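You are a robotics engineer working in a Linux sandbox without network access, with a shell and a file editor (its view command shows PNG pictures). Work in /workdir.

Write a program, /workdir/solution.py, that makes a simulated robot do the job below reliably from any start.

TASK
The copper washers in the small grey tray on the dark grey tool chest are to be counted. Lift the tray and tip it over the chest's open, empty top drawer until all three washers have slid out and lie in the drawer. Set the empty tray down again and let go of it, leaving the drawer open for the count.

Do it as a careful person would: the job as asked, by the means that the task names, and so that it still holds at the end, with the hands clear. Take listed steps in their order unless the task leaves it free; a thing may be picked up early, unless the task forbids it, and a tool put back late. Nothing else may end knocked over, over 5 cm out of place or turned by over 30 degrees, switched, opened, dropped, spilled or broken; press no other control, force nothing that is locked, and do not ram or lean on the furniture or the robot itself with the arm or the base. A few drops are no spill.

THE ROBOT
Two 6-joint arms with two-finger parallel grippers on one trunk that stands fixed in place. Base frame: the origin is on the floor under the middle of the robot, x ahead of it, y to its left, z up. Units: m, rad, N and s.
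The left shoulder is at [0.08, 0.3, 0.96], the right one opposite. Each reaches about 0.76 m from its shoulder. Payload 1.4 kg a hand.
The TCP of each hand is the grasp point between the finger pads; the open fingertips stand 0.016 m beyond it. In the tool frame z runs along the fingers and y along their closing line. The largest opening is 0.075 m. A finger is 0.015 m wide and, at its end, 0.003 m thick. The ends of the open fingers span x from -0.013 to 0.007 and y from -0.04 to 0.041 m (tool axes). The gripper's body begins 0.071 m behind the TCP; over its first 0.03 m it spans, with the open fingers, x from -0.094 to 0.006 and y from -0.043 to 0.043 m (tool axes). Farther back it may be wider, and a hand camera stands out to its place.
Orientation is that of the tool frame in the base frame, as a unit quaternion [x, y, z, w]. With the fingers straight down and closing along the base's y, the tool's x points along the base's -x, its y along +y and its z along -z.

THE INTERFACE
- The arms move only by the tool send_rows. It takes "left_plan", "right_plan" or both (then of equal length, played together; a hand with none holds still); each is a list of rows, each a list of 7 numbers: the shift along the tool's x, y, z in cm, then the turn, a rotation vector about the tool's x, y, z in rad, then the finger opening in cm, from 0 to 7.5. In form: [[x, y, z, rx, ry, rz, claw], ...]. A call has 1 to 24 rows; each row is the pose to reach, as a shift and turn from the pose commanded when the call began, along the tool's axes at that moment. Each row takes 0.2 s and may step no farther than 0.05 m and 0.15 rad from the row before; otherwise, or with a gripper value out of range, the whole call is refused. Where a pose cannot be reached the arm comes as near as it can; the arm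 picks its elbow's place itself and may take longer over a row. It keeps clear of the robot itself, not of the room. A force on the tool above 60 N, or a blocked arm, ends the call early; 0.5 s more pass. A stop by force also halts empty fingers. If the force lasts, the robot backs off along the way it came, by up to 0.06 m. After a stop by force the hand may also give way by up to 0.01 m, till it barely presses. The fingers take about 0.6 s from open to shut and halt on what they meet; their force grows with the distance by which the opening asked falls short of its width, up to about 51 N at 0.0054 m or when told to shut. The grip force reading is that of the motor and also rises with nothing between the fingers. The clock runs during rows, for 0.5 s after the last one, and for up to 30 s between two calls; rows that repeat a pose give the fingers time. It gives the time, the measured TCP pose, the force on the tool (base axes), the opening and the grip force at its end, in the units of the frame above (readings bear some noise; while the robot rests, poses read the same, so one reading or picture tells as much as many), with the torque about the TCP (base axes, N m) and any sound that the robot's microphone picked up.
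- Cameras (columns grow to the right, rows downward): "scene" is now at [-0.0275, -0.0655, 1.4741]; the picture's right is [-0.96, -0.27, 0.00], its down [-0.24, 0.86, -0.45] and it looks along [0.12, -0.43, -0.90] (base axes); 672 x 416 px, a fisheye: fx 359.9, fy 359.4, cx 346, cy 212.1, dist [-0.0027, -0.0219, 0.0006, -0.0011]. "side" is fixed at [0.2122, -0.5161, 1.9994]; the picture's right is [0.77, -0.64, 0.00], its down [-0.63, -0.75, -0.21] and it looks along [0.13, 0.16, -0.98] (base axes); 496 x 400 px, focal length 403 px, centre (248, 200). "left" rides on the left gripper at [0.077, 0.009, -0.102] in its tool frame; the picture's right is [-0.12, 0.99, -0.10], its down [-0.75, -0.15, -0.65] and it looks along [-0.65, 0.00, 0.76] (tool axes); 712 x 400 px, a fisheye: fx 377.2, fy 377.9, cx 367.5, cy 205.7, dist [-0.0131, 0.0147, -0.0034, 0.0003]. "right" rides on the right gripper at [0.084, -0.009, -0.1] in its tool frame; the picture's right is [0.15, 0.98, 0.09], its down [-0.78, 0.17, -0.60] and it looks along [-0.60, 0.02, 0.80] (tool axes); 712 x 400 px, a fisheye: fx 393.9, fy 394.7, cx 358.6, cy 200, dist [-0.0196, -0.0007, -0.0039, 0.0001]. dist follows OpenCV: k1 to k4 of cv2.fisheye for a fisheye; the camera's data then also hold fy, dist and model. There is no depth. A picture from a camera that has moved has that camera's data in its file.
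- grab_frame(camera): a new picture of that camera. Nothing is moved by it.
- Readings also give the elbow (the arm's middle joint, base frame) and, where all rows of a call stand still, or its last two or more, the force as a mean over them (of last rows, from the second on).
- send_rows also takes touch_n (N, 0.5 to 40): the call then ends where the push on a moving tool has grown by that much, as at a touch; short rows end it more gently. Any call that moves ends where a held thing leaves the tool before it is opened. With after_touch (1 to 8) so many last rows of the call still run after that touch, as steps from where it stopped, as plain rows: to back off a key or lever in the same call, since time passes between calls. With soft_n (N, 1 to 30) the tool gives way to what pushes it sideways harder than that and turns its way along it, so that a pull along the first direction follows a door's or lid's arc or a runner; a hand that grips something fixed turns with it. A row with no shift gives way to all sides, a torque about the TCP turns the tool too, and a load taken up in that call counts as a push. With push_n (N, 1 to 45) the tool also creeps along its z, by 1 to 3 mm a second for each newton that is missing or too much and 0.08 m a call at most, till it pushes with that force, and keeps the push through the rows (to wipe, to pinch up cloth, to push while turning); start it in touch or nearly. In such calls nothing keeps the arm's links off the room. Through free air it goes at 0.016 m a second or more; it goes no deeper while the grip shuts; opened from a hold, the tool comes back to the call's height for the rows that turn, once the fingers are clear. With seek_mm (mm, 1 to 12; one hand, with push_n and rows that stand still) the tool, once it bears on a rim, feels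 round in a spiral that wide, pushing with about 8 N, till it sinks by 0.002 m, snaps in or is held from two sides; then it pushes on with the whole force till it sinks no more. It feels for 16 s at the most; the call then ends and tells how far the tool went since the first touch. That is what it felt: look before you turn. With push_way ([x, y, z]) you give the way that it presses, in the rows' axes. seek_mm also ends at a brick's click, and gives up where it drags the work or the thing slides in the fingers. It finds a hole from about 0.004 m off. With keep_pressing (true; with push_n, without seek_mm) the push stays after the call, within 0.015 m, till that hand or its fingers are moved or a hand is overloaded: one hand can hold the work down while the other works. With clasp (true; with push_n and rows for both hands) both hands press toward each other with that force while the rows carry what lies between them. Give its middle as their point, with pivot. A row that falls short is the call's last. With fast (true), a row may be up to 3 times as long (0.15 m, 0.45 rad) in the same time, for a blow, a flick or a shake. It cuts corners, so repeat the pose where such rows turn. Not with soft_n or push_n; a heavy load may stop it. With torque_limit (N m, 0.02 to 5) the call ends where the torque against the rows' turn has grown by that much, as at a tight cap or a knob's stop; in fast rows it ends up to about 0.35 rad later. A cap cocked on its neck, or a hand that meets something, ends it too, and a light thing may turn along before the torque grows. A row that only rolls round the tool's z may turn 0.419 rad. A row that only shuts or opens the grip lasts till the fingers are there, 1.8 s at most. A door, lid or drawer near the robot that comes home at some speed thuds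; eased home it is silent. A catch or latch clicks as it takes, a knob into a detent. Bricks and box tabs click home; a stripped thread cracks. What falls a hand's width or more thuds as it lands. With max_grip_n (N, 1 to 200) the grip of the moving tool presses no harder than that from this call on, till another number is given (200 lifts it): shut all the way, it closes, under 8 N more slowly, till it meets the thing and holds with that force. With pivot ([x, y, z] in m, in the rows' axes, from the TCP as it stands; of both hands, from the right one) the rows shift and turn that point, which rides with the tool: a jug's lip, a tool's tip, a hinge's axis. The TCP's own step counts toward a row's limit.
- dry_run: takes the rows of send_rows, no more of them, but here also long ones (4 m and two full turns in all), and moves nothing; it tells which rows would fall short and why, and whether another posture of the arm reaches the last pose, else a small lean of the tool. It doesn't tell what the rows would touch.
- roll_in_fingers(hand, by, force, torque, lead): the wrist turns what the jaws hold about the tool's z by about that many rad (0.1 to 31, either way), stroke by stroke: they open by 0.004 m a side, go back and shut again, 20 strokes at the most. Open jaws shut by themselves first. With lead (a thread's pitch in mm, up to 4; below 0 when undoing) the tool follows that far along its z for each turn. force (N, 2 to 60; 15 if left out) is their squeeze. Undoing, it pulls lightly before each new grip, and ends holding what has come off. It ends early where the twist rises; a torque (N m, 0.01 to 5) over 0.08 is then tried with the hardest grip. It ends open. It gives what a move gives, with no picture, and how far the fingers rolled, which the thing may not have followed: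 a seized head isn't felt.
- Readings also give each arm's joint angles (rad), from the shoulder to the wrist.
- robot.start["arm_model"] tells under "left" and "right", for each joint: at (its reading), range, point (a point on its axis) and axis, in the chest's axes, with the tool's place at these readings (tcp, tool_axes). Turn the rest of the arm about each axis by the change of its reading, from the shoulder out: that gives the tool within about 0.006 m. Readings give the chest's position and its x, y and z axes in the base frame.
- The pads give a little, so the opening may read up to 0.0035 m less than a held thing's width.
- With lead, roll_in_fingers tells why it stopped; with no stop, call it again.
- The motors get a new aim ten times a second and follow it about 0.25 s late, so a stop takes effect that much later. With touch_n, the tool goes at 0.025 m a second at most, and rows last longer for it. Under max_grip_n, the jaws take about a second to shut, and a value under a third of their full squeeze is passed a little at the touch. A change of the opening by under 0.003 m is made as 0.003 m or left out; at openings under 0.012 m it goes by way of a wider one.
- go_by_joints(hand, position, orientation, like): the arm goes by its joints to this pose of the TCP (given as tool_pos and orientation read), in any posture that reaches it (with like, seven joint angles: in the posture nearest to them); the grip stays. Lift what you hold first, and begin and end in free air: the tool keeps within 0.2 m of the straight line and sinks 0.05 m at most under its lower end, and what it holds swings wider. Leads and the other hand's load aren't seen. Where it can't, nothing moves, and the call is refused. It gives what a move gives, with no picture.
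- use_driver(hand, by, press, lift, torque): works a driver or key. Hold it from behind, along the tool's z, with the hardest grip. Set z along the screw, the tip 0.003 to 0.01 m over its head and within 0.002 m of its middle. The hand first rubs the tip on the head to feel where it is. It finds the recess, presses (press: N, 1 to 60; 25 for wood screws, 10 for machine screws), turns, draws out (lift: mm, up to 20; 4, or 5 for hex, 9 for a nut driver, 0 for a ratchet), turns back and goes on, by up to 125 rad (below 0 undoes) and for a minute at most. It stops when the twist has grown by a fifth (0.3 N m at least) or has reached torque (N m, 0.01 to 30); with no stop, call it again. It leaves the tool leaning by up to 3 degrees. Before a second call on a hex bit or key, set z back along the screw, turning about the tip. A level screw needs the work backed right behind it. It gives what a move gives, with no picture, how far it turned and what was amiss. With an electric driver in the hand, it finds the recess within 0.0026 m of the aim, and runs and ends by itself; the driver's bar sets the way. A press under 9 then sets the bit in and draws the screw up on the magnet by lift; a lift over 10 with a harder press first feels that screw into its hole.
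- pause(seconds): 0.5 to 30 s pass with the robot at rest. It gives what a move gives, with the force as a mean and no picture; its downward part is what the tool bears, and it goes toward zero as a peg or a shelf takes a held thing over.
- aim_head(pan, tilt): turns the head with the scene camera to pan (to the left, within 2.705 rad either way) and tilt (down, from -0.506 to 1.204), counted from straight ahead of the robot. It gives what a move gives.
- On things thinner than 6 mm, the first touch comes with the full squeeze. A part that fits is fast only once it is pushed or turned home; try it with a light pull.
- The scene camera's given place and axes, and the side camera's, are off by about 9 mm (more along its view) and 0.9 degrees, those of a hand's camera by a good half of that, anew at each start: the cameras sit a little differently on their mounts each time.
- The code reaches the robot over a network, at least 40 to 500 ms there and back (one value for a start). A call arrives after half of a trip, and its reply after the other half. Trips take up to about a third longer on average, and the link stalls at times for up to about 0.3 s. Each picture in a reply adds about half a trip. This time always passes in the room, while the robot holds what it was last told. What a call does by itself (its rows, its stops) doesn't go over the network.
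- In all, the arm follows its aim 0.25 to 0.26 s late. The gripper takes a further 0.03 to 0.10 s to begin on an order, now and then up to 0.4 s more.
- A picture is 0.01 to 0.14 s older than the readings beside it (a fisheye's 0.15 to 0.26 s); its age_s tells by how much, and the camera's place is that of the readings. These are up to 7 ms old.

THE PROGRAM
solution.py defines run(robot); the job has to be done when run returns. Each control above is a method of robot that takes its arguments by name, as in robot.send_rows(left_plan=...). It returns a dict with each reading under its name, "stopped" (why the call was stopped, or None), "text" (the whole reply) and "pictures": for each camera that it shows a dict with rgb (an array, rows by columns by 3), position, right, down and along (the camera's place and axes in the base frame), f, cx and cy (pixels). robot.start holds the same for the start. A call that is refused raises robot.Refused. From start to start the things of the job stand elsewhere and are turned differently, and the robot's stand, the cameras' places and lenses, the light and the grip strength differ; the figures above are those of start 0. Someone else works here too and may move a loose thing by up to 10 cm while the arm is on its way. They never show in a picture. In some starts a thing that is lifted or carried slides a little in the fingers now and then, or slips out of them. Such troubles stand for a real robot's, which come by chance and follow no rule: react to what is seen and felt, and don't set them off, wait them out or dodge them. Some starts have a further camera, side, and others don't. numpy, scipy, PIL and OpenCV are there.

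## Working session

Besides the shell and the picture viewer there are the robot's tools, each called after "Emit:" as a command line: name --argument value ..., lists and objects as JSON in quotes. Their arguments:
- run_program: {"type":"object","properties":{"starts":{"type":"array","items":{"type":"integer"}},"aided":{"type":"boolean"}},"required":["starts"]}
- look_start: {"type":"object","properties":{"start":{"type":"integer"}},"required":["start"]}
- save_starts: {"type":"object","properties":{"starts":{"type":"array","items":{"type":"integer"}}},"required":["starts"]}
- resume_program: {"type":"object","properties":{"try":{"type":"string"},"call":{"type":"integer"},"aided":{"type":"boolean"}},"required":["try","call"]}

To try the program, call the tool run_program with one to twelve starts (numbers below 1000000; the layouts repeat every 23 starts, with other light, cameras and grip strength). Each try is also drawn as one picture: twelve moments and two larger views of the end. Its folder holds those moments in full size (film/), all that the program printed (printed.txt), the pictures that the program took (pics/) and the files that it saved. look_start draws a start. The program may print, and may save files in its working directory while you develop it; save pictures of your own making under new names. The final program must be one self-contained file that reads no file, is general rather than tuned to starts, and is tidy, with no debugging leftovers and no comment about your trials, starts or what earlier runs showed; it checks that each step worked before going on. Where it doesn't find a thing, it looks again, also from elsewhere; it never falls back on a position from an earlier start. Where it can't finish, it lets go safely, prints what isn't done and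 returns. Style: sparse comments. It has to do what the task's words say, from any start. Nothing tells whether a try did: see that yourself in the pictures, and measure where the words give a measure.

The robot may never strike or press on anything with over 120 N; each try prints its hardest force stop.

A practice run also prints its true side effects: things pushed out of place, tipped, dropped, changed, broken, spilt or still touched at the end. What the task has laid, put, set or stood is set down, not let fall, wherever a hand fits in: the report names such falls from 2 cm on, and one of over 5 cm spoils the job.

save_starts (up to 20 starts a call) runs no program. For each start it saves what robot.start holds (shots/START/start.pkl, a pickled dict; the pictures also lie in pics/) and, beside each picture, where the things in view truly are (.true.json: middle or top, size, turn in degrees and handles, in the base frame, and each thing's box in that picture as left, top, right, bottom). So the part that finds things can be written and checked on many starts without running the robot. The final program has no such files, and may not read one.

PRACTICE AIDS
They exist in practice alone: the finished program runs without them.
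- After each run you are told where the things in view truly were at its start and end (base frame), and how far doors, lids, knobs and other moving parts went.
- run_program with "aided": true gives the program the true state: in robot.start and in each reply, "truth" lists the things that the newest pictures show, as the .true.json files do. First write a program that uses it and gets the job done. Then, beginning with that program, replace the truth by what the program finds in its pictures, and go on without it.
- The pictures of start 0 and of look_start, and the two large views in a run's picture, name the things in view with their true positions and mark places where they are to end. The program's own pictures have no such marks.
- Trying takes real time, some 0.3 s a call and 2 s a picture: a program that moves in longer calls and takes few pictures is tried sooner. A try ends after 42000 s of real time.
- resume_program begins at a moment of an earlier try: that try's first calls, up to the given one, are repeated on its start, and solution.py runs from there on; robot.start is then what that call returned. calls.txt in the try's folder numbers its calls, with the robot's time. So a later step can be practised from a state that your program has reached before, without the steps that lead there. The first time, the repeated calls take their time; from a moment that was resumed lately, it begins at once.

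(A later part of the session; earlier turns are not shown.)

```bash
cd /workdir && cat src/10_base.py src/20_kin.py src/30_picture.py src/40_chest.py src/45_mask.py
```

```text
"""Tip the washers out of the grey tray into the open top drawer, then set the tray down again."""
from itertools import product
from types import SimpleNamespace

import cv2
import numpy as np
from scipy.spatial.distance import cdist
from scipy.spatial.transform import Rotation

UP = np.array([0.0, 0.0, 1.0])
MOVING = [0, 1, 3, 4, 5, 6]
WIDE_OPEN, AJAR = 0.075, 0.032

# Tray frame: origin under its middle, x along its long walls.
TRAY_HALF = np.array([0.065, 0.05])
TRAY_HEIGHT = 0.03
TRAY_WALL = 0.003
TRAY_CORNERS = np.array([[x * TRAY_HALF[0], y * TRAY_HALF[1], z] for z in (0, TRAY_HEIGHT)
                         for x, y in ((-1, -1), (1, -1), (1, 1), (-1, 1))])
WASHERS = 3
ATTEMPTS = 8

# Chest frame: origin at the middle of the top's front edge, y into the chest.
TOP_HALF, TOP_DEPTH = 0.303, 0.435
DRAWER_HALF = 0.24
DRAWER_FLOOR, DRAWER_SIDE, DRAWER_FRONT = -0.151, -0.06, -0.05
CLUTTER_HEIGHT = 0.125
BENCH_HEIGHT = 0.84  # where the search for the top begins

# Boxes round the parts of the robot that its left arm could meet; mirrored for the right arm.
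PLATE = (-0.08, -0.41, 0.845), (0.155, 0.41, 0.895)
SHOULDER = (0.01, 0.25, 0.86), (0.12, 0.35, 1.01)
IDLE_ARM = (-0.1, -0.5, 0.95), (0.38, -0.25, 1.35)
BODY_MARGIN = 0.012


def rotation(vector):
    return Rotation.from_rotvec(vector).as_matrix()


def rotation_vector(matrix):
    return Rotation.from_matrix(matrix).as_rotvec()


def yawed(angle):
    return rotation(np.multiply.outer(angle, UP))


def heading(yaw):
    return np.stack([np.cos(yaw), np.sin(yaw), np.zeros_like(yaw)], -1)


def bearing(vector):
    return np.arctan2(vector[..., 1], vector[..., 0])


def wrap(angle, period=2 * np.pi):
    return (angle + period / 2) % period - period / 2


def dot(a, b):
    return (a * b).sum(-1)


def norm(vector):
    return np.linalg.norm(vector, axis=-1)


def combinations(*ranges):
    return np.array(list(product(*ranges))).T


class Pose:
    """A rigid placement, or a batch of them along the leading axes."""

    def __init__(self, pos, rot=np.eye(3)):
        self.pos, self.rot = np.asarray(pos, float), np.asarray(rot, float)

    def __matmul__(self, other):
        return Pose(self.pos + (self.rot @ other.pos[..., None])[..., 0], self.rot @ other.rot)

    def __getitem__(self, index):
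        return Pose(self.pos[index], self.rot[index])

    def inverse(self):
        back = np.swapaxes(self.rot, -1, -2)
        return Pose(-(back @ self.pos[..., None])[..., 0], back)

    def place(self, points):
        return self.pos[..., None, :] + np.asarray(points) @ np.swapaxes(self.rot, -1, -2)

    def local(self, points):
        return (points - self.pos) @ self.rot

    def shifted(self, by):
        return Pose(self.pos + by, self.rot)

    def toward(self, other, share):
        turn = rotation(share * rotation_vector(other.rot @ self.rot.T))
        return Pose(self.pos + share * (other.pos - self.pos), turn @ self.rot)

    def distance(self, other):
        return norm(other.pos - self.pos), norm(rotation_vector(other.rot @ self.rot.T))

    @property
    def yaw(self):
        return bearing(self.rot[..., 0])

    @property
    def tilt(self):
        return np.arccos(np.clip(self.rot[..., 2, 2], -1, 1))


def tool_axes(yaw, lean):
    """Fingers leaning from straight down toward the yaw, closing level, the camera beneath."""
    z = heading(yaw) * np.sin(lean)[..., None] - UP * np.cos(lean)[..., None]
    y = heading(yaw + np.pi / 2)
    return np.stack([np.cross(y, z), y, z], -1)
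# Balls (x, y, z, radius) that cover the hand behind its fingertips, in the tool frame.
HAND_BALLS = np.array([(-0.018, 0, -0.028, 0.022), (-0.075, 0, -0.095, 0.02), (0.04, 0, -0.118, 0.008)]
                      + [(x, y, -0.068, 0.022) for x in (-0.078, -0.044, -0.01) for y in (-0.027, 0.027)]
                      + [(-0.044, 0, z, 0.033) for z in (-0.1, -0.13, -0.165)])


class Kinematics:
    """Closed-form model of one arm: a yaw joint, three pitch joints, then wrist swing and roll."""

    def __init__(self, start, hand):
        model = start["arm_model"][hand]
        self.axes = np.array(model["axis"])[MOVING]
        self.axes /= norm(self.axes)[:, None]
        self.points = np.array(model["point"])[MOVING] + start["chest position"]
        self.at = np.array(model["at"])[MOVING]
        self.low, self.high = np.array(model["range"])[MOVING].T
        self.tool = Pose(np.add(model["tcp"], start["chest position"]),
                         Rotation.from_matrix(np.transpose(model["tool_axes"])).as_matrix())
        self.camera = np.array([0.088, 0.0, -0.112])
        points, axes = self.points, self.axes
        across = axes[1]
        out = np.cross(across, UP)
        meet = np.linalg.lstsq(np.c_[axes[4], -axes[5]], points[5] - points[4], rcond=None)[0]
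        wrist = points[5] + meet[1] * axes[5]
        chain = np.diff([*points[1:4], wrist], axis=0)
        self.base = np.r_[points[0, :2], points[1, 2]]
        self.offset = (points[1] - points[0]) @ out
        self.links = np.hypot(chain @ out, chain[:, 2])
        self.wrist = self.tool.local(wrist)
        self.signs = np.sign([axes[0, 2], *(-axes[1:4] @ across),
                              axes[4] @ np.cross(chain[2], across), axes[5] @ self.tool.rot[:, 2]])
        self.zero = np.zeros(6)
        self.zero = self.at - self.solve(self.tool).joints

    def pose(self, joints):
        pose = self.tool
        for i in reversed(range(6)):
            turn = rotation(self.axes[i] * (joints[i] - self.at[i]))
            pose = Pose(self.points[i] - turn @ self.points[i], turn) @ pose
        return pose

    def solve(self, tool):
        """The posture for each tool pose: joints, their slack, the spare reach and balls that cover the arm."""
        upper, fore, short = self.links
        wrist = tool.pos + tool.rot @ self.wrist
        yaw = bearing(wrist - self.base)
        out, across = heading(yaw), heading(yaw + np.pi / 2)

        def raised(angle):
            return out * np.cos(angle)[..., None] + UP * np.sin(angle)[..., None]

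        x, z = tool.rot[..., 0], tool.rot[..., 2]
        pitch = wrap(np.arctan2(z[..., 2], dot(z, out)) + 1) - 1
        link = raised(pitch)
        hinge = np.cross(across, link)
        swing = np.arcsin(np.clip(dot(z, across), -1, 1))
        roll = np.arctan2(dot(np.cross(hinge, x), z), dot(hinge, x))
        shoulder, knuckle = self.base + self.offset * out, wrist - short * link
        span = knuckle - shoulder
        bend = np.arccos(np.clip((dot(span, span) - upper ** 2 - fore ** 2) / (2 * upper * fore), -1, 1))
        rise = np.arctan2(span[..., 2], dot(span, out)) + np.arctan2(fore * np.sin(bend), upper + fore * np.cos(bend))
        elbow = shoulder + upper * raised(rise)
        joints = np.stack([yaw, rise, -bend, pitch - rise + bend, swing, roll], -1) * self.signs + self.zero

        hand = np.vstack([HAND_BALLS, [*self.camera, 0.017]])
        crook = elbow + 0.06 * raised(rise - bend + 1.33)
        arm = [(wrist - 0.06 * hinge, 0.042), (wrist - 0.055 * hinge - 0.045 * link, 0.04), (knuckle, 0.048),
               *[(knuckle + share * (crook - knuckle), 0.037) for share in (0.2, 0.4, 0.6, 0.8)],
               (crook, 0.05), (elbow, 0.052)]
        return SimpleNamespace(
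            joints=joints, spare=upper + fore - norm(span), shoulder=shoulder,
            slack=np.minimum(joints - self.low, self.high - joints).min(-1),
            balls=np.concatenate([tool.place(hand[:, :3]), np.stack([ball for ball, _ in arm], -2)], -2),
            radii=np.r_[hand[:, 3], [radius for _, radius in arm]])
class Picture:
    def __init__(self, data):
        self.rgb = white_balanced(np.asarray(data["rgb"], np.float32))
        self.grey = self.rgb.mean(-1)
        axes = np.array([data["right"], data["down"], data["along"]], float).T
        self.camera = Pose(data["position"], Rotation.from_matrix(axes).as_matrix())
        self.focal = np.array([data["f"], data.get("fy", data["f"])], float)
        self.centre = np.array([data["cx"], data["cy"]], float)
        self.dist = data["dist"] if data.get("model") == "fisheye" else None
        self.clear = np.ones(self.rgb.shape[:2], np.float32)
        self.fields = {}

    def radius(self, angle):
        if self.dist is None:
            return np.tan(np.minimum(angle, 1.5))
        return angle * np.polyval([*self.dist[::-1], 1.0], np.minimum(angle, 1.2) ** 2)

    def project(self, points):
        local = self.camera.local(points)
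        off = np.hypot(local[..., 0], local[..., 1]) + 1e-12
        scale = self.radius(np.arctan2(off, local[..., 2])) / off
        return local[..., :2] * scale[..., None] * self.focal + self.centre

    def hull(self, points):
        return cv2.convexHull(np.round(self.project(points)).astype(np.int32))

    def hide(self, points):
        """Leave the convex outline of these points out of all searches."""
        cv2.fillConvexPoly(self.clear, self.hull(points), 0.0)
        self.fields = {}

    def hide_balls(self, centres, radii):
        ring = heading(np.linspace(0, 2 * np.pi, 12, endpoint=False))
        ball = np.vstack([np.roll(ring, shift, axis=1) for shift in range(3)])
        for centre, radius in zip(centres, radii):
            if self.camera.local(centre)[2] > radius:
                self.hide(centre + radius * ball)

    def fill_from(self, other):
        """Takes what is hidden here from another picture of the same view."""
        both, missing = self.clear * other.clear > 0, self.clear < other.clear
        self.rgb[missing] = other.rgb[missing] * np.median((self.rgb[both] + 1) / (other.rgb[both] + 1), 0)
        self.grey, self.clear, self.fields = self.rgb.mean(-1), np.maximum(self.clear, other.clear), {}

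    def colours(self, points):
        pixels = self.project(points)
        return sample(self.rgb, pixels), sample(self.clear, pixels)

    def edge_support(self, edges, blur):
        """For each edge (..., 2, 3), how well the picture steps from dark on its right to bright on its left."""
        if blur not in self.fields:
            self.fields[blur] = edge_field(self.grey, self.clear, blur)
        share = np.linspace(0, 1, 17)[:, None]
        pixels = self.project(edges[..., :1, :] * (1 - share) + edges[..., 1:, :] * share)
        along = np.diff(pixels, axis=-2)
        slope = sample(self.fields[blur], pixels[..., :-1, :] + along / 2)
        across = slope[..., 0] * along[..., 1] - slope[..., 1] * along[..., 0]
        return (across / (norm(along) + 1e-6)).mean(-1)


def white_balanced(rgb):
    """Takes out the colour cast, read off the commonest near-grey."""
    pixels = blurred(rgb, 2)[::4, ::4].reshape(-1, 3)
    tints = np.log(pixels[(pixels.min(1) > 15) & (pixels.max(1) < 240)])
    tints -= tints.mean(1, keepdims=True)
    cast = np.zeros(3)
    for width in (0.15, 0.1, 0.1, 0.06, 0.06, 0.06):
        weights = np.exp(-(norm(tints - cast) / width) ** 2)
        cast = weights @ tints / (weights.sum() + 1e-9)
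    return rgb * np.exp(-cast).astype(np.float32)


def dullness(rgb):
    """1 for dark grey, 0 for anything bright or coloured."""
    high, low = rgb.max(-1), rgb.min(-1)
    return np.clip(2 - (high - low) / (0.15 * high + 4), 0, 1) * np.clip((150 - high) / 40, 0, 1)


def sample(image, pixels):
    grid = pixels.reshape(-1, pixels.shape[-2], 2).astype(np.float32)
    return cv2.remap(image, grid, None, cv2.INTER_LINEAR).reshape(pixels.shape[:-1] + image.shape[2:])


def blurred(image, sigma):
    return cv2.GaussianBlur(image, (0, 0), sigma)


def edge_field(grey, clear, blur):
    """Brightness gradient, relative to the local brightness and saturating at length 1."""
    down, right = np.gradient(blurred(grey, blur))
    gain = 2.5 * np.hypot(blur, 1.0) / (blurred(grey, 3 * blur + 1) + 10)
    slope = np.stack([right, down], -1) * gain[..., None]
    keep = cv2.erode(clear, np.ones((5, 5), np.uint8))
    return (slope * (keep / np.hypot(norm(slope), 0.4))[..., None]).astype(np.float32)


def outline(corners):
    corners = np.asarray(corners, float)
    return np.stack([corners, np.roll(corners, -1, axis=0)], 1)


def place_edges(pose, edges):
    placed = pose.place(edges.reshape(*edges.shape[:-3], -1, 3))
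    return placed.reshape(*placed.shape[:-2], -1, 2, 3)


def climb(score, start, spread, rounds=10, count=200):
    """Cross-entropy search for the parameters with the highest score."""
    random = np.random.default_rng(0)
    best = mean = np.asarray(start, float)
    cloud = np.diag(np.asarray(spread, float))
    for _ in range(rounds):
        trials = np.vstack([best, mean + random.normal(size=(count, len(cloud))) @ cloud])
        elite = trials[np.argsort(-score(trials))[:count // 10]]
        cloud = (elite - (mean + elite.mean(0)) / 2) / np.sqrt(len(elite)) * 1.15
        best, mean = elite[0], elite.mean(0)
    return best


def best_of(fits):
    return max(fits, key=lambda fit: fit.quality)


def level_grid(middle, reach, step):
    ticks = np.arange(-round(reach / step), round(reach / step) + 1) * step
    x, y = np.meshgrid(ticks, ticks)
    return middle + np.stack([x, y, np.zeros_like(x)], -1)


class LevelView:
    """A picture redrawn on a level plane, where flat outlines can be searched by correlation."""

    def __init__(self, picture, middle, reach, step):
        self.step, self.points = step, level_grid(middle, reach, step)
        fine = level_grid(middle, round(reach / step) * step, step / 3)
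        rgb, clear = picture.colours(fine)
        self.field = edge_field(rgb.mean(-1), clear, 3.0)[::3, ::3]
        self.dull = blurred((dullness(rgb) - 0.5) * clear, 1.5)[::3, ::3].copy()

    def support(self, edges):
        """Mean edge support of the outline, set down at each point of the plane."""
        half = int(np.abs(edges[..., :2]).max() / self.step) + 2
        kernel = np.zeros((2 * half + 1, 2 * half + 1, 2), np.float32)
        for a, b in edges[..., :2] / self.step:
            count = int(2 * norm(b - a)) + 2
            cells = np.round(np.linspace(a, b, count)).astype(int) + half
            np.add.at(kernel, (cells[:, 1], cells[:, 0]), np.array([a[1] - b[1], b[0] - a[0]]) / count)
        kernel /= norm(np.diff(edges[..., :2], axis=1)).sum() / self.step
        return sum(cv2.filter2D(self.field[..., i].copy(), -1, kernel[..., i].copy(), borderType=cv2.BORDER_CONSTANT)
                   for i in range(2))

    def dull_within(self, corners):
        half = int(np.abs(corners[:, :2]).max() / self.step) + 2
        kernel = np.zeros((2 * half + 1, 2 * half + 1), np.float32)
        cv2.fillConvexPoly(kernel, np.round(corners[:, :2] / self.step).astype(np.int32) + half, 1.0)
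        return cv2.filter2D(self.dull, -1, kernel / kernel.sum(), borderType=cv2.BORDER_CONSTANT)


def peaks(scores, count, apart):
    """Indices (layer, row, column) of the best scores that lie some cells apart."""
    best, found = scores.max(0), []
    for _ in range(count):
        row, column = np.unravel_index(best.argmax(), best.shape)
        found.append((scores[:, row, column].argmax(), row, column))
        cv2.circle(best, (int(column), int(row)), apart, -1e3, -1)
    return found
TOP_EDGES = np.array([
    [[-TOP_HALF, 0, 0], [-TOP_HALF, TOP_DEPTH, 0]],
    [[-TOP_HALF, TOP_DEPTH, 0], [TOP_HALF, TOP_DEPTH, 0]],
    [[TOP_HALF, TOP_DEPTH, 0], [TOP_HALF, 0, 0]],
    [[0.2, 0, -0.04], [-0.2, 0, -0.04]],
    [[-TOP_HALF, 0, -0.005], [TOP_HALF, 0, -0.005]],
])
# The drawer's front panel, handle bar and sides, from the panel's inner face.
DRAWER_EDGES = np.concatenate([
    outline([[x, y, DRAWER_FRONT] for x, y in ((-0.25, -0.015), (0.25, -0.015), (0.25, 0), (-0.25, 0))]),
    outline([[x, y, -0.08] for x, y in ((-0.235, -0.053), (0.235, -0.053), (0.235, -0.037), (-0.235, -0.037))]),
    [[[-0.245, 0, DRAWER_SIDE], [-0.245, 0.16, DRAWER_SIDE]], [[0.245, 0.16, DRAWER_SIDE], [0.245, 0, DRAWER_SIDE]]],
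])
TOP_AREA = np.array([[-0.28, 0.02, 0], [0.28, 0.02, 0], [0.28, 0.41, 0], [-0.28, 0.41, 0]])
DRAWER_AREA = np.array([[-0.22, -0.15, 0], [0.22, -0.15, 0], [0.22, 0, 0], [-0.22, 0, 0]])


def fit_chest(picture, pose, gap):
    edges = np.concatenate([TOP_EDGES, DRAWER_EDGES])
    slides = np.arange(len(edges)) >= len(TOP_EDGES)
    weights = np.clip(norm(edges[:, 1] - edges[:, 0]), 0.04, 0.45)

    def support(trials, blur):
        opened = edges - np.multiply.outer(np.outer(trials[:, 4], slides), [[0, 1, 0]])
        poses = Pose(trials[:, :3], yawed(trials[:, 3]))
        return picture.edge_support(place_edges(poses, opened), blur)

    def score(trials, blur):
        return support(trials, blur) @ weights / weights.sum() - 0.01 * ((trials[:, 2] - pose.pos[2]) / 0.02) ** 2

    best = climb(lambda t: score(t, 2.0), [*pose.pos, pose.yaw, gap], [0.012, 0.012, 0.008, 0.025, 0.012], 6)
    best = climb(lambda t: score(t, 1.0), best, [0.004, 0.004, 0.004, 0.008, 0.004], 8)
    seen = support(best[None], 1.0)[0]
    quality = min(np.average(seen[part], weights=weights[part]) for part in (slides, ~slides))
    return SimpleNamespace(pose=Pose(best[:3], yawed(best[3])), gap=best[4], quality=quality, eye=picture.camera.pos)


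def find_chest(picture):
    """The chest's pose and the gap by which its top drawer stands open."""
    step = 0.01
    top = LevelView(picture, np.array([0, 0, BENCH_HEIGHT]), 1.5, step)
    rim = LevelView(picture, np.array([0, 0, BENCH_HEIGHT - 0.07]), 1.5, step)
    yaws, gaps = np.radians(np.arange(0, 360, 4)), np.arange(0.13, 0.32, step)
    scores, openings = [], []
    for yaw in yaws:
        turned = Pose(np.zeros(3), yawed(yaw))
        inward = turned.rot[:, 1]
        front = rim.support(place_edges(turned, DRAWER_EDGES))
        pulled = np.array([np.roll(front, np.round(gap * inward[1::-1] / step).astype(int), (0, 1)) for gap in gaps])
        facing = (top.points @ inward > 0.25) & (norm(top.points[..., :2]) < 1.15)
        parts = np.array([top.support(place_edges(turned, TOP_EDGES[:3])), pulled.max(0)])
        dull = np.minimum(top.dull_within(turned.place(TOP_AREA)), rim.dull_within(turned.place(DRAWER_AREA)))
        scores.append((parts.sum(0) + parts.min(0) + 3 * np.minimum(dull, 0.2)) * facing)
        openings.append(pulled.argmax(0).astype(np.uint8))
    scores = np.array(scores)
    return best_of(fit_chest(picture, Pose(top.points[row, column], yawed(yaws[i])), gaps[openings[i][row, column]])
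                   for i, row, column in peaks(scores, 3, 2) if scores[i, row, column] >= scores.max() - 0.25)


def refit_top(picture, guess, tray):
    """The top's pose in a hand's picture, held to the plane that the tray stands on."""
    start = yawed(-tray.yaw) @ (guess.pos - tray.pos) * [1, 1, 0]
    weights = np.array([1, 0.5, 1, 0.5, 1]) / 4

    def poses(trials):
        turned = Pose(np.zeros(3), rotation(trials[..., 3:] * [0.015, 0.015, 0.03]))
        return tray @ turned @ Pose(start + trials[..., :3] * [0.025, 0.025, 0.001], yawed(guess.yaw - tray.yaw))

    def score(trials, blur):
        return picture.edge_support(place_edges(poses(trials), TOP_EDGES), blur) @ weights - 0.003 * dot(trials, trials)

    best = climb(lambda t: score(t, 6.0), np.zeros(6), np.ones(6), 8, 600)
    best = climb(lambda t: score(t, 2.5), best, np.full(6, 0.3))
    return SimpleNamespace(pose=poses(best), quality=score(best, 2.5))
# One finger's outline as the hand camera sees it, from its inner face, in the tool frame.
FINGER = np.array([(0.006, 0.0186, -0.04), (0.006, 0.0074, -0.013), (0.006, 0.0016, 0.015), (0.006, 0, 0.015),
                   (-0.008, 0, 0.015), (-0.027, 0, -0.012), (-0.04, 0, -0.035)])


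def fit_mount(given, views):
    """The hand camera's true place in the tool frame, from the fingers in its (picture, opening) views."""
    weights = np.tile([1, 1, 0.2, 0.5, 1, 0.6], 2) / 8.6
    finger = outline(FINGER)[:-1]

    def mounts(trials):
        return given @ Pose(trials[..., :3] * [0.0035, 0.0035, 0.008], rotation(trials[..., 3:] * 0.006))

    def score(trials, blur):
        tools, total = mounts(trials).inverse(), 0
        for picture, gap in views:
            edges = finger + [0, gap / 2, 0]
            edges = np.concatenate([edges[:, ::-1], edges * [1, -1, 1]])
            total += picture.edge_support(place_edges(picture.camera @ tools, edges), blur) @ weights
        return total / len(views) - 0.003 * dot(trials, trials)

    best = climb(lambda t: score(t, 4.0), np.zeros(6), np.ones(6), 6, 400)
    return mounts(climb(lambda t: score(t, 1.5), best, [0.3, 0.3, 0.3, 0.7, 0.7, 0.7]))


def hide_robot(picture, postures):
    (x0, y0, _), (x1, y1, z) = PLATE
    for y in np.arange(y0, y1 - 0.01, (y1 - y0) / 6):
        picture.hide(np.array([[x, y + side, z] for x in (x0 / 2, x1 + 0.012) for side in (0, (y1 - y0) / 6)]))
    for posture in postures:
        upper_arm = np.linspace(posture.shoulder - 0.03 * UP, posture.balls[-1], 7)
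        picture.hide_balls([*posture.balls, *upper_arm], np.r_[posture.radii, [0.04] * 7] + 0.012)
```

```bash
cd /workdir && cat src/50_tray.py src/55_things.py src/60_plan.py src/70_arm.py
```

```text
def body_edges(picture, pose, _blur):
    """The tray's silhouette without its dark underside and, as hints, the inner edges of its near rim."""
    eye = pose.local(picture.camera.pos)
    lit = np.flatnonzero(np.any((eye - TRAY_CORNERS) * np.sign(TRAY_CORNERS) > 0, 1))
    lit = lit if len(lit) else np.arange(8)
    pixels = picture.project(pose.place(TRAY_CORNERS[lit])).astype(np.float32)
    hull = lit[cv2.convexHull(pixels, clockwise=True, returnPoints=False).ravel()]
    pairs = {frozenset(pair) for pair in zip(hull, np.roll(hull, -1))}
    near = [eye[2] > TRAY_HEIGHT + 0.01 and frozenset((4 + i, 4 + (i + 1) % 4)) not in pairs for i in range(4)]
    return outline(TRAY_CORNERS[hull]), rim_outline(TRAY_WALL)[near, ::-1]


def rim_edges(picture, pose, blur):
    """Both flanks of the bright rim, which is all that sets the tray off from the drawer's pale floor."""
    flank = np.hypot(TRAY_WALL / 2, blur * norm(pose.pos - picture.camera.pos) / picture.focal[0])
    return np.concatenate([rim_outline(TRAY_WALL / 2 - flank), rim_outline(TRAY_WALL / 2 + flank)[:, ::-1]]), []


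def rim_outline(inset):
    return outline(TRAY_CORNERS[4:] - np.sign(TRAY_CORNERS[4:]) * [inset, inset, 0])


def fit_tray(picture, guess, model, modes, blurs):
    """Fits the model's edges. Each mode is a likely error of the guess: a shift and a rotation vector."""
    def poses(trials):
        change = trials @ modes
        return Pose(guess.pos + change[..., :3], rotation(change[..., 3:]) @ guess.rot)

    best = np.zeros(len(modes))
    for blur in blurs:
        main, hints = model(picture, poses(best), blur)
        edges = np.array([*main, *hints])
        weights = np.sqrt(norm(np.diff(picture.project(place_edges(poses(best), edges)), axis=1))[:, 0])
        weights /= weights[:len(main)].sum()

        def score(trials):
            return picture.edge_support(place_edges(poses(trials), edges), blur) @ weights - 0.003 * dot(trials, trials)

        best = climb(score, best, np.full(len(modes), (blur / blurs[0]) ** 0.8), 4 + 2 * len(modes))
    tray = poses(best)
    tray.quality = picture.edge_support(place_edges(tray, main), blurs[-1]) @ weights[:len(main)]
    return tray


def level_modes(shift, turn):
    return np.diag([shift, shift, 0, 0, 0, turn])[[0, 1, 5]]


def free_modes(picture, guess, shift, depth, turn):
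    sight = (guess.pos - picture.camera.pos) / norm(guess.pos - picture.camera.pos)
    modes = np.diag([shift, shift, shift, turn, turn, turn])
    modes[:3, :3] += (depth - shift) * np.outer(sight, sight)
    return modes


def find_tray(picture, middle, reach, model, from_hand):
    """Fits of the upright tray within reach of a point on the surface that it stands on, the best first."""
    half = UP * TRAY_HEIGHT / 2
    view = LevelView(picture, middle + half, reach + 0.1, 0.005)
    eye = picture.camera.pos - middle - half
    scales = 1 / (1 - np.linspace(-0.03, 0.045, 6) / max(eye[2], 0.12)) if from_hand else [1.0]
    shapes = list(product(np.radians(np.arange(0, 180, 7.5)), scales))
    scores = []
    for yaw, scale in shapes:
        pose = Pose(middle, yawed(yaw))
        edges = place_edges(pose, model(picture, pose, view.step * picture.focal[0] / norm(eye))[0]) - middle - half
        scores.append(view.support(scale * (eye + (edges - eye) * eye[2] / (eye[2] - edges[..., 2:]))))
    scores = np.array(scores) - (norm((view.points - middle)[..., :2]) > reach)
    fits = []
    for first, row, column in peaks(scores, 4, 6):
        # A tray turned by a quarter has much the same outline, so both turns are tried.
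        near = norm(view.points - view.points[row, column]) < 0.03
        crosswise = np.array([abs(wrap(yaw - shapes[first][0], np.pi)) > 1.2 for yaw, _ in shapes])
        for i, row, column in (first, row, column), peaks(scores * near * crosswise[:, None, None], 1, 1)[0]:
            yaw, scale = shapes[i]
            pos = picture.camera.pos + (view.points[row, column] - picture.camera.pos) / scale - half
            guess = Pose(pos, yawed(yaw))
            modes = free_modes(picture, guess, 0.005, 0.02, 0.06) if from_hand else level_modes(0.005, 0.08)
            fits.append(fit_tray(picture, guess, model, modes, (4.0, 2.0, 1.0) if from_hand else (1.5, 0.8)))
    return sorted(fits, key=lambda fit: -fit.quality)


def refit_tray(picture, guess, modes):
    """Fits the tray from close by, where its colour sets it off from the room behind better than its brightness."""
    corners = guess.place(body_edges(picture, guess, 0)[0][:, 0])
    inside = np.random.default_rng(0).dirichlet(np.ones(len(corners)), 200) @ corners
    smooth = blurred(picture.rgb, 1.5) + 6
    colour = np.median(sample(smooth, picture.project(inside)), 0) + 0.1
    ratio = np.log(smooth / colour)
    light = ratio.mean(-1)
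    tint = norm(ratio - light[..., None])
    picture.grey = 60 + 100 * np.exp(np.minimum(light, 0) - 4 * np.maximum(light - 0.4, 0) - (tint / 0.1) ** 2)
    picture.fields = {}
    return fit_tray(picture, guess, body_edges, modes, (10.0, 5.0, 2.5))


def refit_rim(picture, guess, modes):
    """Fits the rim from close by, after a coarse search round the guess."""
    trials = guess.shifted(combinations(*[np.linspace(-0.03, 0.03, 15)] * 3).T)
    support = picture.edge_support(place_edges(trials, rim_edges(picture, guess, 7.0)[0]), 7.0).mean(-1)
    return best_of(fit_tray(picture, Pose(trials.pos[i], guess.rot), rim_edges, modes / 2, (6.0, 3.0))
                   for i in np.argsort(-support)[:4])


def held_modes(tool, tray, size):
    """How a pinched tray can have moved: along the pads and about their closing line, little else."""
    turns = tool.rot.T * np.array([[0.01], [0.06 * size], [0.01]])
    shifts = tool.rot.T * np.array([[0.005 * size], [0.001], [0.005 * size]])
    return np.block([[shifts, 0 * shifts], [np.cross(turns, tray.pos - tool.pos), turns]])
def spot_tray(picture, top):
    """The tray on the top as the head sees it, or None."""
    middle = np.array([0, TOP_DEPTH / 2, 0])
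    for fit in find_tray(picture, top.place([middle])[0], 0.33, body_edges, from_hand=False):
        if fit.quality > 0.68 and np.all(np.abs(top.local(fit.pos) - middle)[:2] < [TOP_HALF, TOP_DEPTH / 2 + 0.01]):
            return fit
    return None


def find_clutter(picture, top, tray):
    """Where other things stand on the top, as points in the chest frame."""
    points = level_grid(np.array([0, TOP_DEPTH / 2, 0]), TOP_HALF + 0.03, 0.0025)
    inside = np.all(np.abs(points[..., :2] - [0, TOP_DEPTH / 2]) < [TOP_HALF - 0.025, TOP_DEPTH / 2 - 0.025], -1)
    rgb, clear = picture.colours(top.place(points))
    light = rgb.max(-1)
    own = np.zeros_like(picture.clear)
    if tray:
        cv2.fillConvexPoly(own, picture.hull(tray.place(TRAY_CORNERS)), 1.0)
    own = cv2.dilate(sample(own, picture.project(top.place(points))), np.ones((11, 11)))
    marked = (light > 2 * np.median(light[inside]) + 10) | (norm(edge_field(light, clear, 1.0)) > 0.75)
    marked = (marked & inside & (clear > 0.5) & (own == 0)).astype(np.uint8)
    marked = cv2.morphologyEx(marked, cv2.MORPH_CLOSE, np.ones((9, 9)))
    marked = cv2.morphologyEx(marked, cv2.MORPH_OPEN, cv2.getStructuringElement(cv2.MORPH_ELLIPSE, (17, 17)))
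    return points[::3, ::3][marked[::3, ::3] > 0]


def find_washers(picture, floor, half):
    """The copper rings on a rectangle of floor, as points in its frame."""
    step = 0.0015
    points = level_grid(0.003 * UP, max(half) + 0.02, step)
    inside = np.all(np.abs(points[..., :2]) < half, -1)
    rgb, clear = picture.colours(floor.place(points))
    warmth = np.log((rgb[..., 0] + 15) / (rgb[..., 2] + 15))
    copper = np.clip((warmth - np.median(warmth[inside]) - 0.05) / 0.15, 0, 1) * clear * inside
    radius = norm(level_grid(np.zeros(3), 0.027, step))
    ring, around = (radius > 0.0095) & (radius < 0.0165), (radius > 0.021) & (radius < 0.027)
    pattern = (ring / ring.sum() - 0.8 * around / around.sum()).astype(np.float32)
    found = []
    while len(found) < WASHERS:
        cover = cv2.filter2D(copper, -1, pattern)
        row, column = np.unravel_index(cover.argmax(), cover.shape)
        if cover[row, column] < 0.22:
            break
        found.append(points[row, column])
        cv2.circle(copper, (int(column), int(row)), round(0.019 / step), 0.0, -1)
    return found


def washers_in_tray(picture, tray):
    return len(find_washers(picture, tray.shifted(0.004 * UP), TRAY_HALF - TRAY_WALL))


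def washers_in_drawer(picture, top, gap):
    rim = [(x * DRAWER_HALF, y, DRAWER_FRONT) for x, y in ((-1, 0.08), (-1, -gap), (1, -gap), (1, 0.08))]
    opening = top.place(np.concatenate([np.linspace(*edge, 9) for edge in outline(rim)]))
    picture.clear *= cv2.fillConvexPoly(np.zeros_like(picture.clear), picture.hull(opening), 1.0)
    washers = find_washers(picture, top @ Pose([0, 0.04 - gap / 2, DRAWER_FLOOR]), [DRAWER_HALF, gap / 2 + 0.04])
    note("count", washers, pic=picture, points=(top @ Pose([0, 0.04 - gap / 2, DRAWER_FLOOR])).place(np.reshape(washers, (-1, 3))))  #DBG
    return len(washers)
TRAY_POINTS = np.concatenate([np.linspace(*edge, 3, endpoint=False)
                              for edge in (*outline(TRAY_CORNERS[:4]), *outline(TRAY_CORNERS[4:]))])
TIPS = np.radians([12, 25, 40, 55, 70, 88, 100, 108, 116, 124])


def box_distance(points, low, high):
    beyond = np.maximum(np.subtract(low, points), np.subtract(points, high))
    return norm(np.maximum(beyond, 0)) + np.minimum(beyond.max(-1), 0)


def shortfall(value, wanted, unit):
    return (np.maximum(wanted - value, 0) / unit) ** 2


def stacked(poses):
    return Pose([pose.pos for pose in poses], [pose.rot for pose in poses])


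def hovering(grip, sunk):
    """Where the hand stops on its way to a grip, to see the tray from close by."""
    return grip.shifted(0.056 * UP + (0 if sunk else 0.055) * np.cross(UP, grip.rot[..., 1]))


class Planner:
    """Chooses poses for one arm that it can reach and that keep it clear of the chest and what stands on it."""

    def __init__(self, model, top, gap, clutter):
        self.model, self.top, self.gap = model, top, gap
        free = np.ones((200, 200), np.uint8)
        free[self.cell(clutter)] = 0
        self.free = 0.01 * cv2.distanceTransform(free, cv2.DIST_L2, 5)

    @staticmethod
    def cell(local):
        return tuple(np.clip(np.round(100 * local[..., i]).astype(int) + 100, 0, 199) for i in range(2))

    def in_drawer(self, point):
        return point[2] < self.top.pos[2] + DRAWER_FLOOR / 2

    def from_clutter(self, points):
        local = self.top.local(points)
        return np.hypot(self.free[self.cell(local)], np.maximum(local[..., 2] - CLUTTER_HEIGHT, 0))

    def from_walls(self, points):
        local, mirrored = self.top.local(points), points * [1, np.sign(self.model.base[1]), 1]
        local[..., 0] = np.abs(local[..., 0])
        return np.min([
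            box_distance(local, (-1, 0, -1), (TOP_HALF, 1, 0)),
            box_distance(local, (DRAWER_HALF, -self.gap, -1), (DRAWER_HALF + 0.01, 1, DRAWER_SIDE)),
            box_distance(local, (-1, -self.gap - 0.055, -1), (DRAWER_HALF + 0.01, -self.gap, DRAWER_FRONT)),
            *[box_distance(mirrored, *box) - BODY_MARGIN for box in (PLATE, SHOULDER, IDLE_ARM)]], 0)

    def room(self, posture):
        above_floor = posture.balls[..., 2] - self.top.pos[2] - DRAWER_FLOOR
        gaps = np.min([self.from_walls(posture.balls), self.from_clutter(posture.balls), above_floor], 0)
        return (gaps - posture.radii).min(-1)

    def strain(self, posture, margin):
        return (shortfall(self.room(posture), margin, margin / 4) + shortfall(posture.slack, 0.25, 0.07)
                + shortfall(posture.spare, 0.02, 0.005))

    def viewpoint(self, point, mount, side):
        """A tool pose, well above the top, whose camera has the point in the open part of its picture."""
        swivel, lean, distance = combinations(np.linspace(-1.2, 1.2, 9), np.linspace(-0.4, 0.8, 13),
                                              np.linspace(0.32, 0.46, 8))
        axes = tool_axes(bearing(point - self.model.base) + swivel, lean)
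        tools = Pose(point, axes) @ Pose(-mount.place(np.outer(distance, [0, -0.2, 0.98])))
        low = shortfall(tools.pos[:, 2] - self.top.pos[2], CLUTTER_HEIGHT + 0.025, 0.005)
        slant = ((tools @ mount).pos - point) @ self.top.rot[:, 1] / 0.12 if self.in_drawer(point) else lean - 0.45
        return tools[np.argmin(self.strain(self.model.solve(tools), 0.04) + low + slant ** 2
                               + (swivel - 0.4 * side) ** 2 + 5 * distance)]

    def grasp(self, tray, failed):
        """The tool's pose in the tray frame, pinching a wall: flat and near a corner on the top, steep in the drawer."""
        sunk, grips, costs = self.in_drawer(tray.pos), [], []
        leans, ends = np.radians(np.arange(-20, 71, 5)), (1, 0, -1) if sunk else (1,)
        for quarter, side, lean, end in product(range(4), (-1, 1), leans, ends):
            along, across = np.roll(TRAY_HALF, quarter)
            inset = max(0.03, 0.003 + 0.017 * np.tan(lean))
            height = 0.009 + 0.016 * np.cos(lean) + 0.005 * abs(np.sin(lean))
            pinch = Pose([end * (inset - along), side * (across - TRAY_WALL / 2), height], tool_axes(0.0, lean))
            grips.append(Pose(np.zeros(3), yawed(quarter * np.pi / 2)) @ pinch)
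            failures = sum(np.all(np.less(grips[-1].distance(grip), (0.02, 0.3))) for grip in failed)
            awkwardness = (lean - 0.4) ** 2 if sunk else ((lean - 1.03) / 0.25) ** 2 + quarter % 2
            costs.append(awkwardness + 0.4 * (1 - end) + 0.8 * failures ** 2)
        grips = stacked(grips)
        tools = tray @ grips
        postures = [self.model.solve(tools.shifted(share * self.way_up(tools))) for share in np.linspace(0, 1, 7)]
        postures.append(self.model.solve(tray @ hovering(grips, sunk)))
        strain = np.max([self.strain(posture, 0.035 if sunk else 0.025) for posture in postures], 0)
        if sunk:
            x, yaw = combinations(np.linspace(-0.21, 0.21, 7), np.radians(np.arange(0, 360, 20)))
            places = (self.top @ Pose(np.outer(x, [1, 0, 0]) + [0, 0.085, 0], yawed(yaw)))[:, None]
            costs += self.placing_strain(places, grips).min(0)
        crowding = shortfall((self.from_clutter(postures[0].balls) - postures[0].radii).min(-1), 0.08, 0.03)
        best = np.argmin(strain + crowding + costs)
        return SimpleNamespace(grip=grips[best], strain=strain[best], cost=strain[best] + costs[best])

    def way_up(self, tool):
        rise = np.maximum(self.top.pos[2] + 0.1 - tool.pos[..., 2:], 0)
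        return rise * UP - 0.015 * heading(bearing(tool.pos - self.model.base))

    def way_out(self, tray, grip):
        """Two tool poses: the tray just lifted off the top, and carried straight from there to over the drawer."""
        lift, sideways, depth = combinations((0.04, CLUTTER_HEIGHT + 0.04), np.linspace(-0.12, 0.12, 9), (0.07, 0.1))
        x, y, _ = self.top.local(tray.pos)
        moves = np.stack([sideways, -y - depth, np.full_like(lift, 0.01)], -1) @ self.top.rot.T
        path = tray.pos + lift[:, None] * UP + np.multiply.outer(np.linspace(0, 1, 9), moves)
        trays = Pose(path, np.broadcast_to(tray.rot, (*path.shape, 3)))
        cost = (self.crowding(trays) + self.strain(self.model.solve(trays @ grip), 0.03)).mean(0)
        best = np.argmin(cost + 25 * lift + (sideways / 0.1) ** 2 + shortfall(0.12, np.abs(x + sideways), 0.03))
        return trays[0, best] @ grip, trays[-1, best] @ grip

    def way_from_under(self, tray):
        """The shift that lifts the tray off the drawer's floor and brings it out from under the top."""
        deepest = self.top.local(tray.place(TRAY_CORNERS))[:, 1].max()
        return 0.02 * UP - max(deepest + 0.03, 0) * self.top.rot[:, 1]

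    def crowding(self, trays):
        room = self.from_clutter(trays.place(TRAY_POINTS)).min(-1)
        return shortfall(room, 0.04, 0.012) + shortfall(room, 0.02, 0.001)

    def placing_strain(self, trays, grip):
        local = self.top.local(trays.pos)
        inside = np.minimum(local[..., 1], TOP_HALF - np.abs(local[..., 0]))
        return self.strain(self.model.solve(trays @ grip), 0.025) + self.crowding(trays) + shortfall(inside, 0.07, 0.007)

    def place(self, home, grip):
        """A free place on the top that this grip reaches, as near to the tray's old pose as can be."""
        x, y, turn = combinations(np.linspace(-0.4, 0.4, 41), np.linspace(-0.16, 0.08, 13), np.radians(np.arange(0, 360, 15)))
        shifts = np.stack([x, y, np.full_like(x, self.top.pos[2] - home.pos[2])], -1) @ self.top.rot.T
        trays = Pose(home.pos + shifts, yawed(home.yaw + turn))
        return trays[np.argmin(self.placing_strain(trays, grip) + norm(shifts) / 0.03 + np.abs(wrap(turn, np.pi)) / 0.3)]

    def pour(self, start, grip, tips):
        """Tool poses that tip the tray over its far corner, low in the drawer, with little turning of the joints."""
        random = np.random.default_rng(0)
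        across = -np.sign(grip.pos @ grip.rot[:, 1]) * np.round(grip.rot[:, 1])
        ahead = np.round(np.cross(grip.rot[:, 1], UP))
        lip = (ahead + across + UP) * TRAY_CORNERS[6]
        # A stage is the tray's yaw, the slant of its tipping from ahead to across, and the lip's place in the chest frame.
        low = np.array([-np.inf, 0.1, -0.16, 0.055 - self.gap, DRAWER_FLOOR + 0.04])
        high = np.array([np.inf, np.pi / 2, 0.16, -0.05, 0.1])

        def rate(stages, tip):
            down = np.outer(np.cos(stages[:, 1]), ahead) + np.outer(np.sin(stages[:, 1]), across)
            trays = self.top @ Pose(stages[:, 2:], yawed(stages[:, 0]) @ rotation(tip * np.cross(UP, down))) @ Pose(-lip)
            posture, points = self.model.solve(trays @ grip), trays.place(TRAY_POINTS)
            room = np.minimum(self.from_walls(points), self.from_clutter(points)).min(-1)
            strain = self.strain(posture, 0.04) + shortfall(room, 0.05, 0.015)
            miss = (stages[:, 2:] - [0, -self.gap / 2, low[4]]) / [0.2, 0.1, 0.015] * (tip > 1.4)
            return SimpleNamespace(stages=stages, tools=trays @ grip, joints=posture.joints, strain=strain,
                                   cost=strain + dot(miss, miss))

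        pools = [rate(random.uniform([-np.pi, *low[1:]], [np.pi, *high[1:4], low[4] + 0.07 if tip > 1.4 else high[4]],
                                     (5000, 5)), tip) for tip in tips]
        pools = [pool.stages[np.argsort(pool.cost)[:400]] for pool in pools]
        for turn in range(15):
            pools = [rate(stages, tip) for stages, tip in zip(pools, tips)]
            path, cost = cheapest_path(self.model.solve(start).joints, pools)
            chosen = list(zip(pools, path))
            changes = np.vstack([np.zeros(5), random.normal(size=(250, 5)) * [0.3, 0.3, 0.04, 0.03, 0.02] * 0.82 ** turn])
            pools = [np.clip(pool.stages[i] + changes, low, high) for pool, i in chosen]
        return SimpleNamespace(tools=[pool.tools[i] for pool, i in chosen], cost=cost,
                               strain=max(pool.strain[i] for pool, i in chosen))

    def showing(self, start, grip, eye):
        """A tool pose near the start that holds the tray level over the drawer, in plain view of the eye."""
        random = np.random.default_rng(0)
        places = random.uniform([-0.12, 0.08 - self.gap, 0.05], [0.12, -0.08, 0.1], (2000, 3))
        trays = Pose(self.top.place(places), yawed(random.uniform(-1.5, 1.5, 2000)) @ (start @ grip.inverse()).rot)
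        posture = self.model.solve(trays @ grip)
        points = trays.place(TRAY_POINTS)
        sights = (points - eye)[:, ::2] / norm(points - eye)[:, ::2, None]
        hidden = norm(np.cross(posture.balls[:, None] - eye, sights[:, :, None])) < posture.radii + 0.018
        travel = posture.joints - self.model.solve(start).joints
        return (trays @ grip)[np.argmin(self.strain(posture, 0.05) + self.crowding(trays) + dot(travel, travel)
                                        + 8 * hidden.any(-1).mean(-1))]


def cheapest_path(joints, pools):
    """One choice from each pool, so that their costs and the joints' travel from each to the next are least."""
    totals, before, links = np.zeros(1), joints[None], []
    for pool in pools:
        sums = totals + 3 * cdist(pool.joints, before, "sqeuclidean")
        links.append(sums.argmin(1))
        totals, before = sums.min(1) + pool.cost, pool.joints
    path = [totals.argmin()]
    for link in links[:0:-1]:
        path.insert(0, link[path[0]])
    return path, totals.min()
class Setback(Exception):
    """A step did not work out; the job goes on with a fresh look."""


class Stuck(Exception):
    """The job cannot be finished."""


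class Arm:
    def __init__(self, robot, hand):
        self.robot, self.hand = robot, hand
        self.model = Kinematics(robot.start, hand)
        self.read(robot.start)
        self.aim, self.opening = self.tool, WIDE_OPEN
        self.given_mount = self.mount = self.tool.inverse() @ Picture(self.frame()).camera
        self.model.camera = self.mount.pos - 0.012 * self.mount.rot[:, 2]
        self.skew = Pose(np.zeros(3))
        self.views = []

    def read(self, reply):
        self.tool = Pose(reply[f"{self.hand}_tool_pos"], Rotation.from_quat(reply[f"{self.hand}_orientation"]).as_matrix())
        self.gap = reply[f"{self.hand}_finger_gap"]
        self.angles = [float(angle) for angle in reply[f"{self.hand}_joint angles"]]

    @property
    def holding(self):
        return self.opening == 0 and self.gap > 0.0008

    def frame(self):
        return self.robot.grab_frame(camera=self.hand)["pictures"][self.hand]

    def look(self, calibrate=False):
        self.follow([self.aim])
        data = self.frame()
        if calibrate:
            self.views = [*self.views[-3:], (Picture(data), self.gap)]
            self.mount = fit_mount(self.given_mount, self.views)
        picture = Picture(data)
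        picture.camera = picture.camera @ self.given_mount.inverse() @ self.mount
        return picture

    def levelling(self, tray):
        """The turn about the wrist that corrects the readings, given a tray that truly stands level."""
        wrist = self.tool.place([self.model.wrist])[0]
        return Pose(wrist, yawed(tray.yaw) @ tray.rot.T) @ Pose(-wrist)

    def learn_skew(self, true_tool):
        self.skew = Pose(self.tool.pos - true_tool.pos, self.tool.rot @ true_tool.rot.T)

    def as_read(self, true_tool):
        return Pose(true_tool.pos + self.skew.pos, self.skew.rot @ true_tool.rot)

    def follow(self, poses):
        for first in range(0, len(poses), 24):
            part, held = poses[first:first + 24], self.holding and self.gap < 0.012
            steps = [self.aim.inverse() @ pose for pose in part]
            rows = [np.r_[100 * step.pos, rotation_vector(step.rot), 100 * self.opening].tolist() for step in steps]
            reply = self.robot.send_rows(**{f"{self.hand}_plan": rows})
            self.read(reply)
            short = "out of reach" in reply["text"]
            self.aim = self.tool if reply["stopped"] or short else part[-1]
            if held and not self.holding:
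                raise Setback("the tray slipped out of the fingers")
            if reply["stopped"]:
                raise Setback(f"the {self.hand} arm was stopped: {reply['stopped']}")
            if short and np.any(np.greater(self.tool.distance(part[-1]), (0.04, 0.15))):
                raise Setback(f"the {self.hand} arm fell short of its goal")

    def line(self, goal, step=0.03):
        shift, turn = self.aim.distance(goal)
        count = int(max(shift / step, turn / 0.12)) + 1
        self.follow([self.aim.toward(goal, (i + 1) / count) for i in range(count)])

    def swing(self, *goals):
        """Passes through the goals with every joint turning evenly."""
        poses = [self.aim]
        for goal in goals:
            ends = [self.model.solve(pose).joints for pose in (poses[-1], goal)]
            for count in range(2, 200):
                part = [poses[-1], *map(self.model.pose, np.linspace(*ends, count)[1:])]
                if np.all(np.array([a.distance(b) for a, b in zip(part, part[1:])]) < [0.04, 0.13]):
                    break
            poses += part[1:]
        self.follow(poses[1:])

    def settle(self, goal, within, tries=5):
        """Leads the command ahead of the soft joints until the tool itself is at the goal."""
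        for _ in range(tries):
            error = goal.pos - self.tool.pos
            if norm(error * [0.5, 0.5, 1]) < within:
                return
            lead = Pose(self.aim.pos + error, goal.rot @ self.tool.rot.T @ self.aim.rot)
            shift, turn = goal.distance(lead)
            self.line(goal.toward(lead, 1 / max(1, shift / 0.035, turn / 0.1)), 0.012)

    def grip(self, opening):
        self.opening = opening
        self.follow([self.aim] * 3)

    def park(self, across=False):
        """Folds the arm up by its shoulder, or lays it across the trunk to clear the view to its side."""
        turn, reach, height = (-1.2, 0.44, 0.07) if across else (0.4, 0.22, 0.1)
        yaw = turn * np.sign(self.model.base[1])
        goal = Pose(self.model.base + reach * heading(yaw) + height * UP, tool_axes(yaw, 0.5))
        if max(self.aim.distance(goal)) < 1e-6:
            return
        self.opening = 0 if self.holding else WIDE_OPEN
        self.swing(goal)
        self.read(self.robot.go_by_joints(hand=self.hand, position=goal.pos.tolist(), like=self.angles,
                                          orientation=Rotation.from_matrix(goal.rot).as_quat().tolist()))
        self.aim = goal
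```

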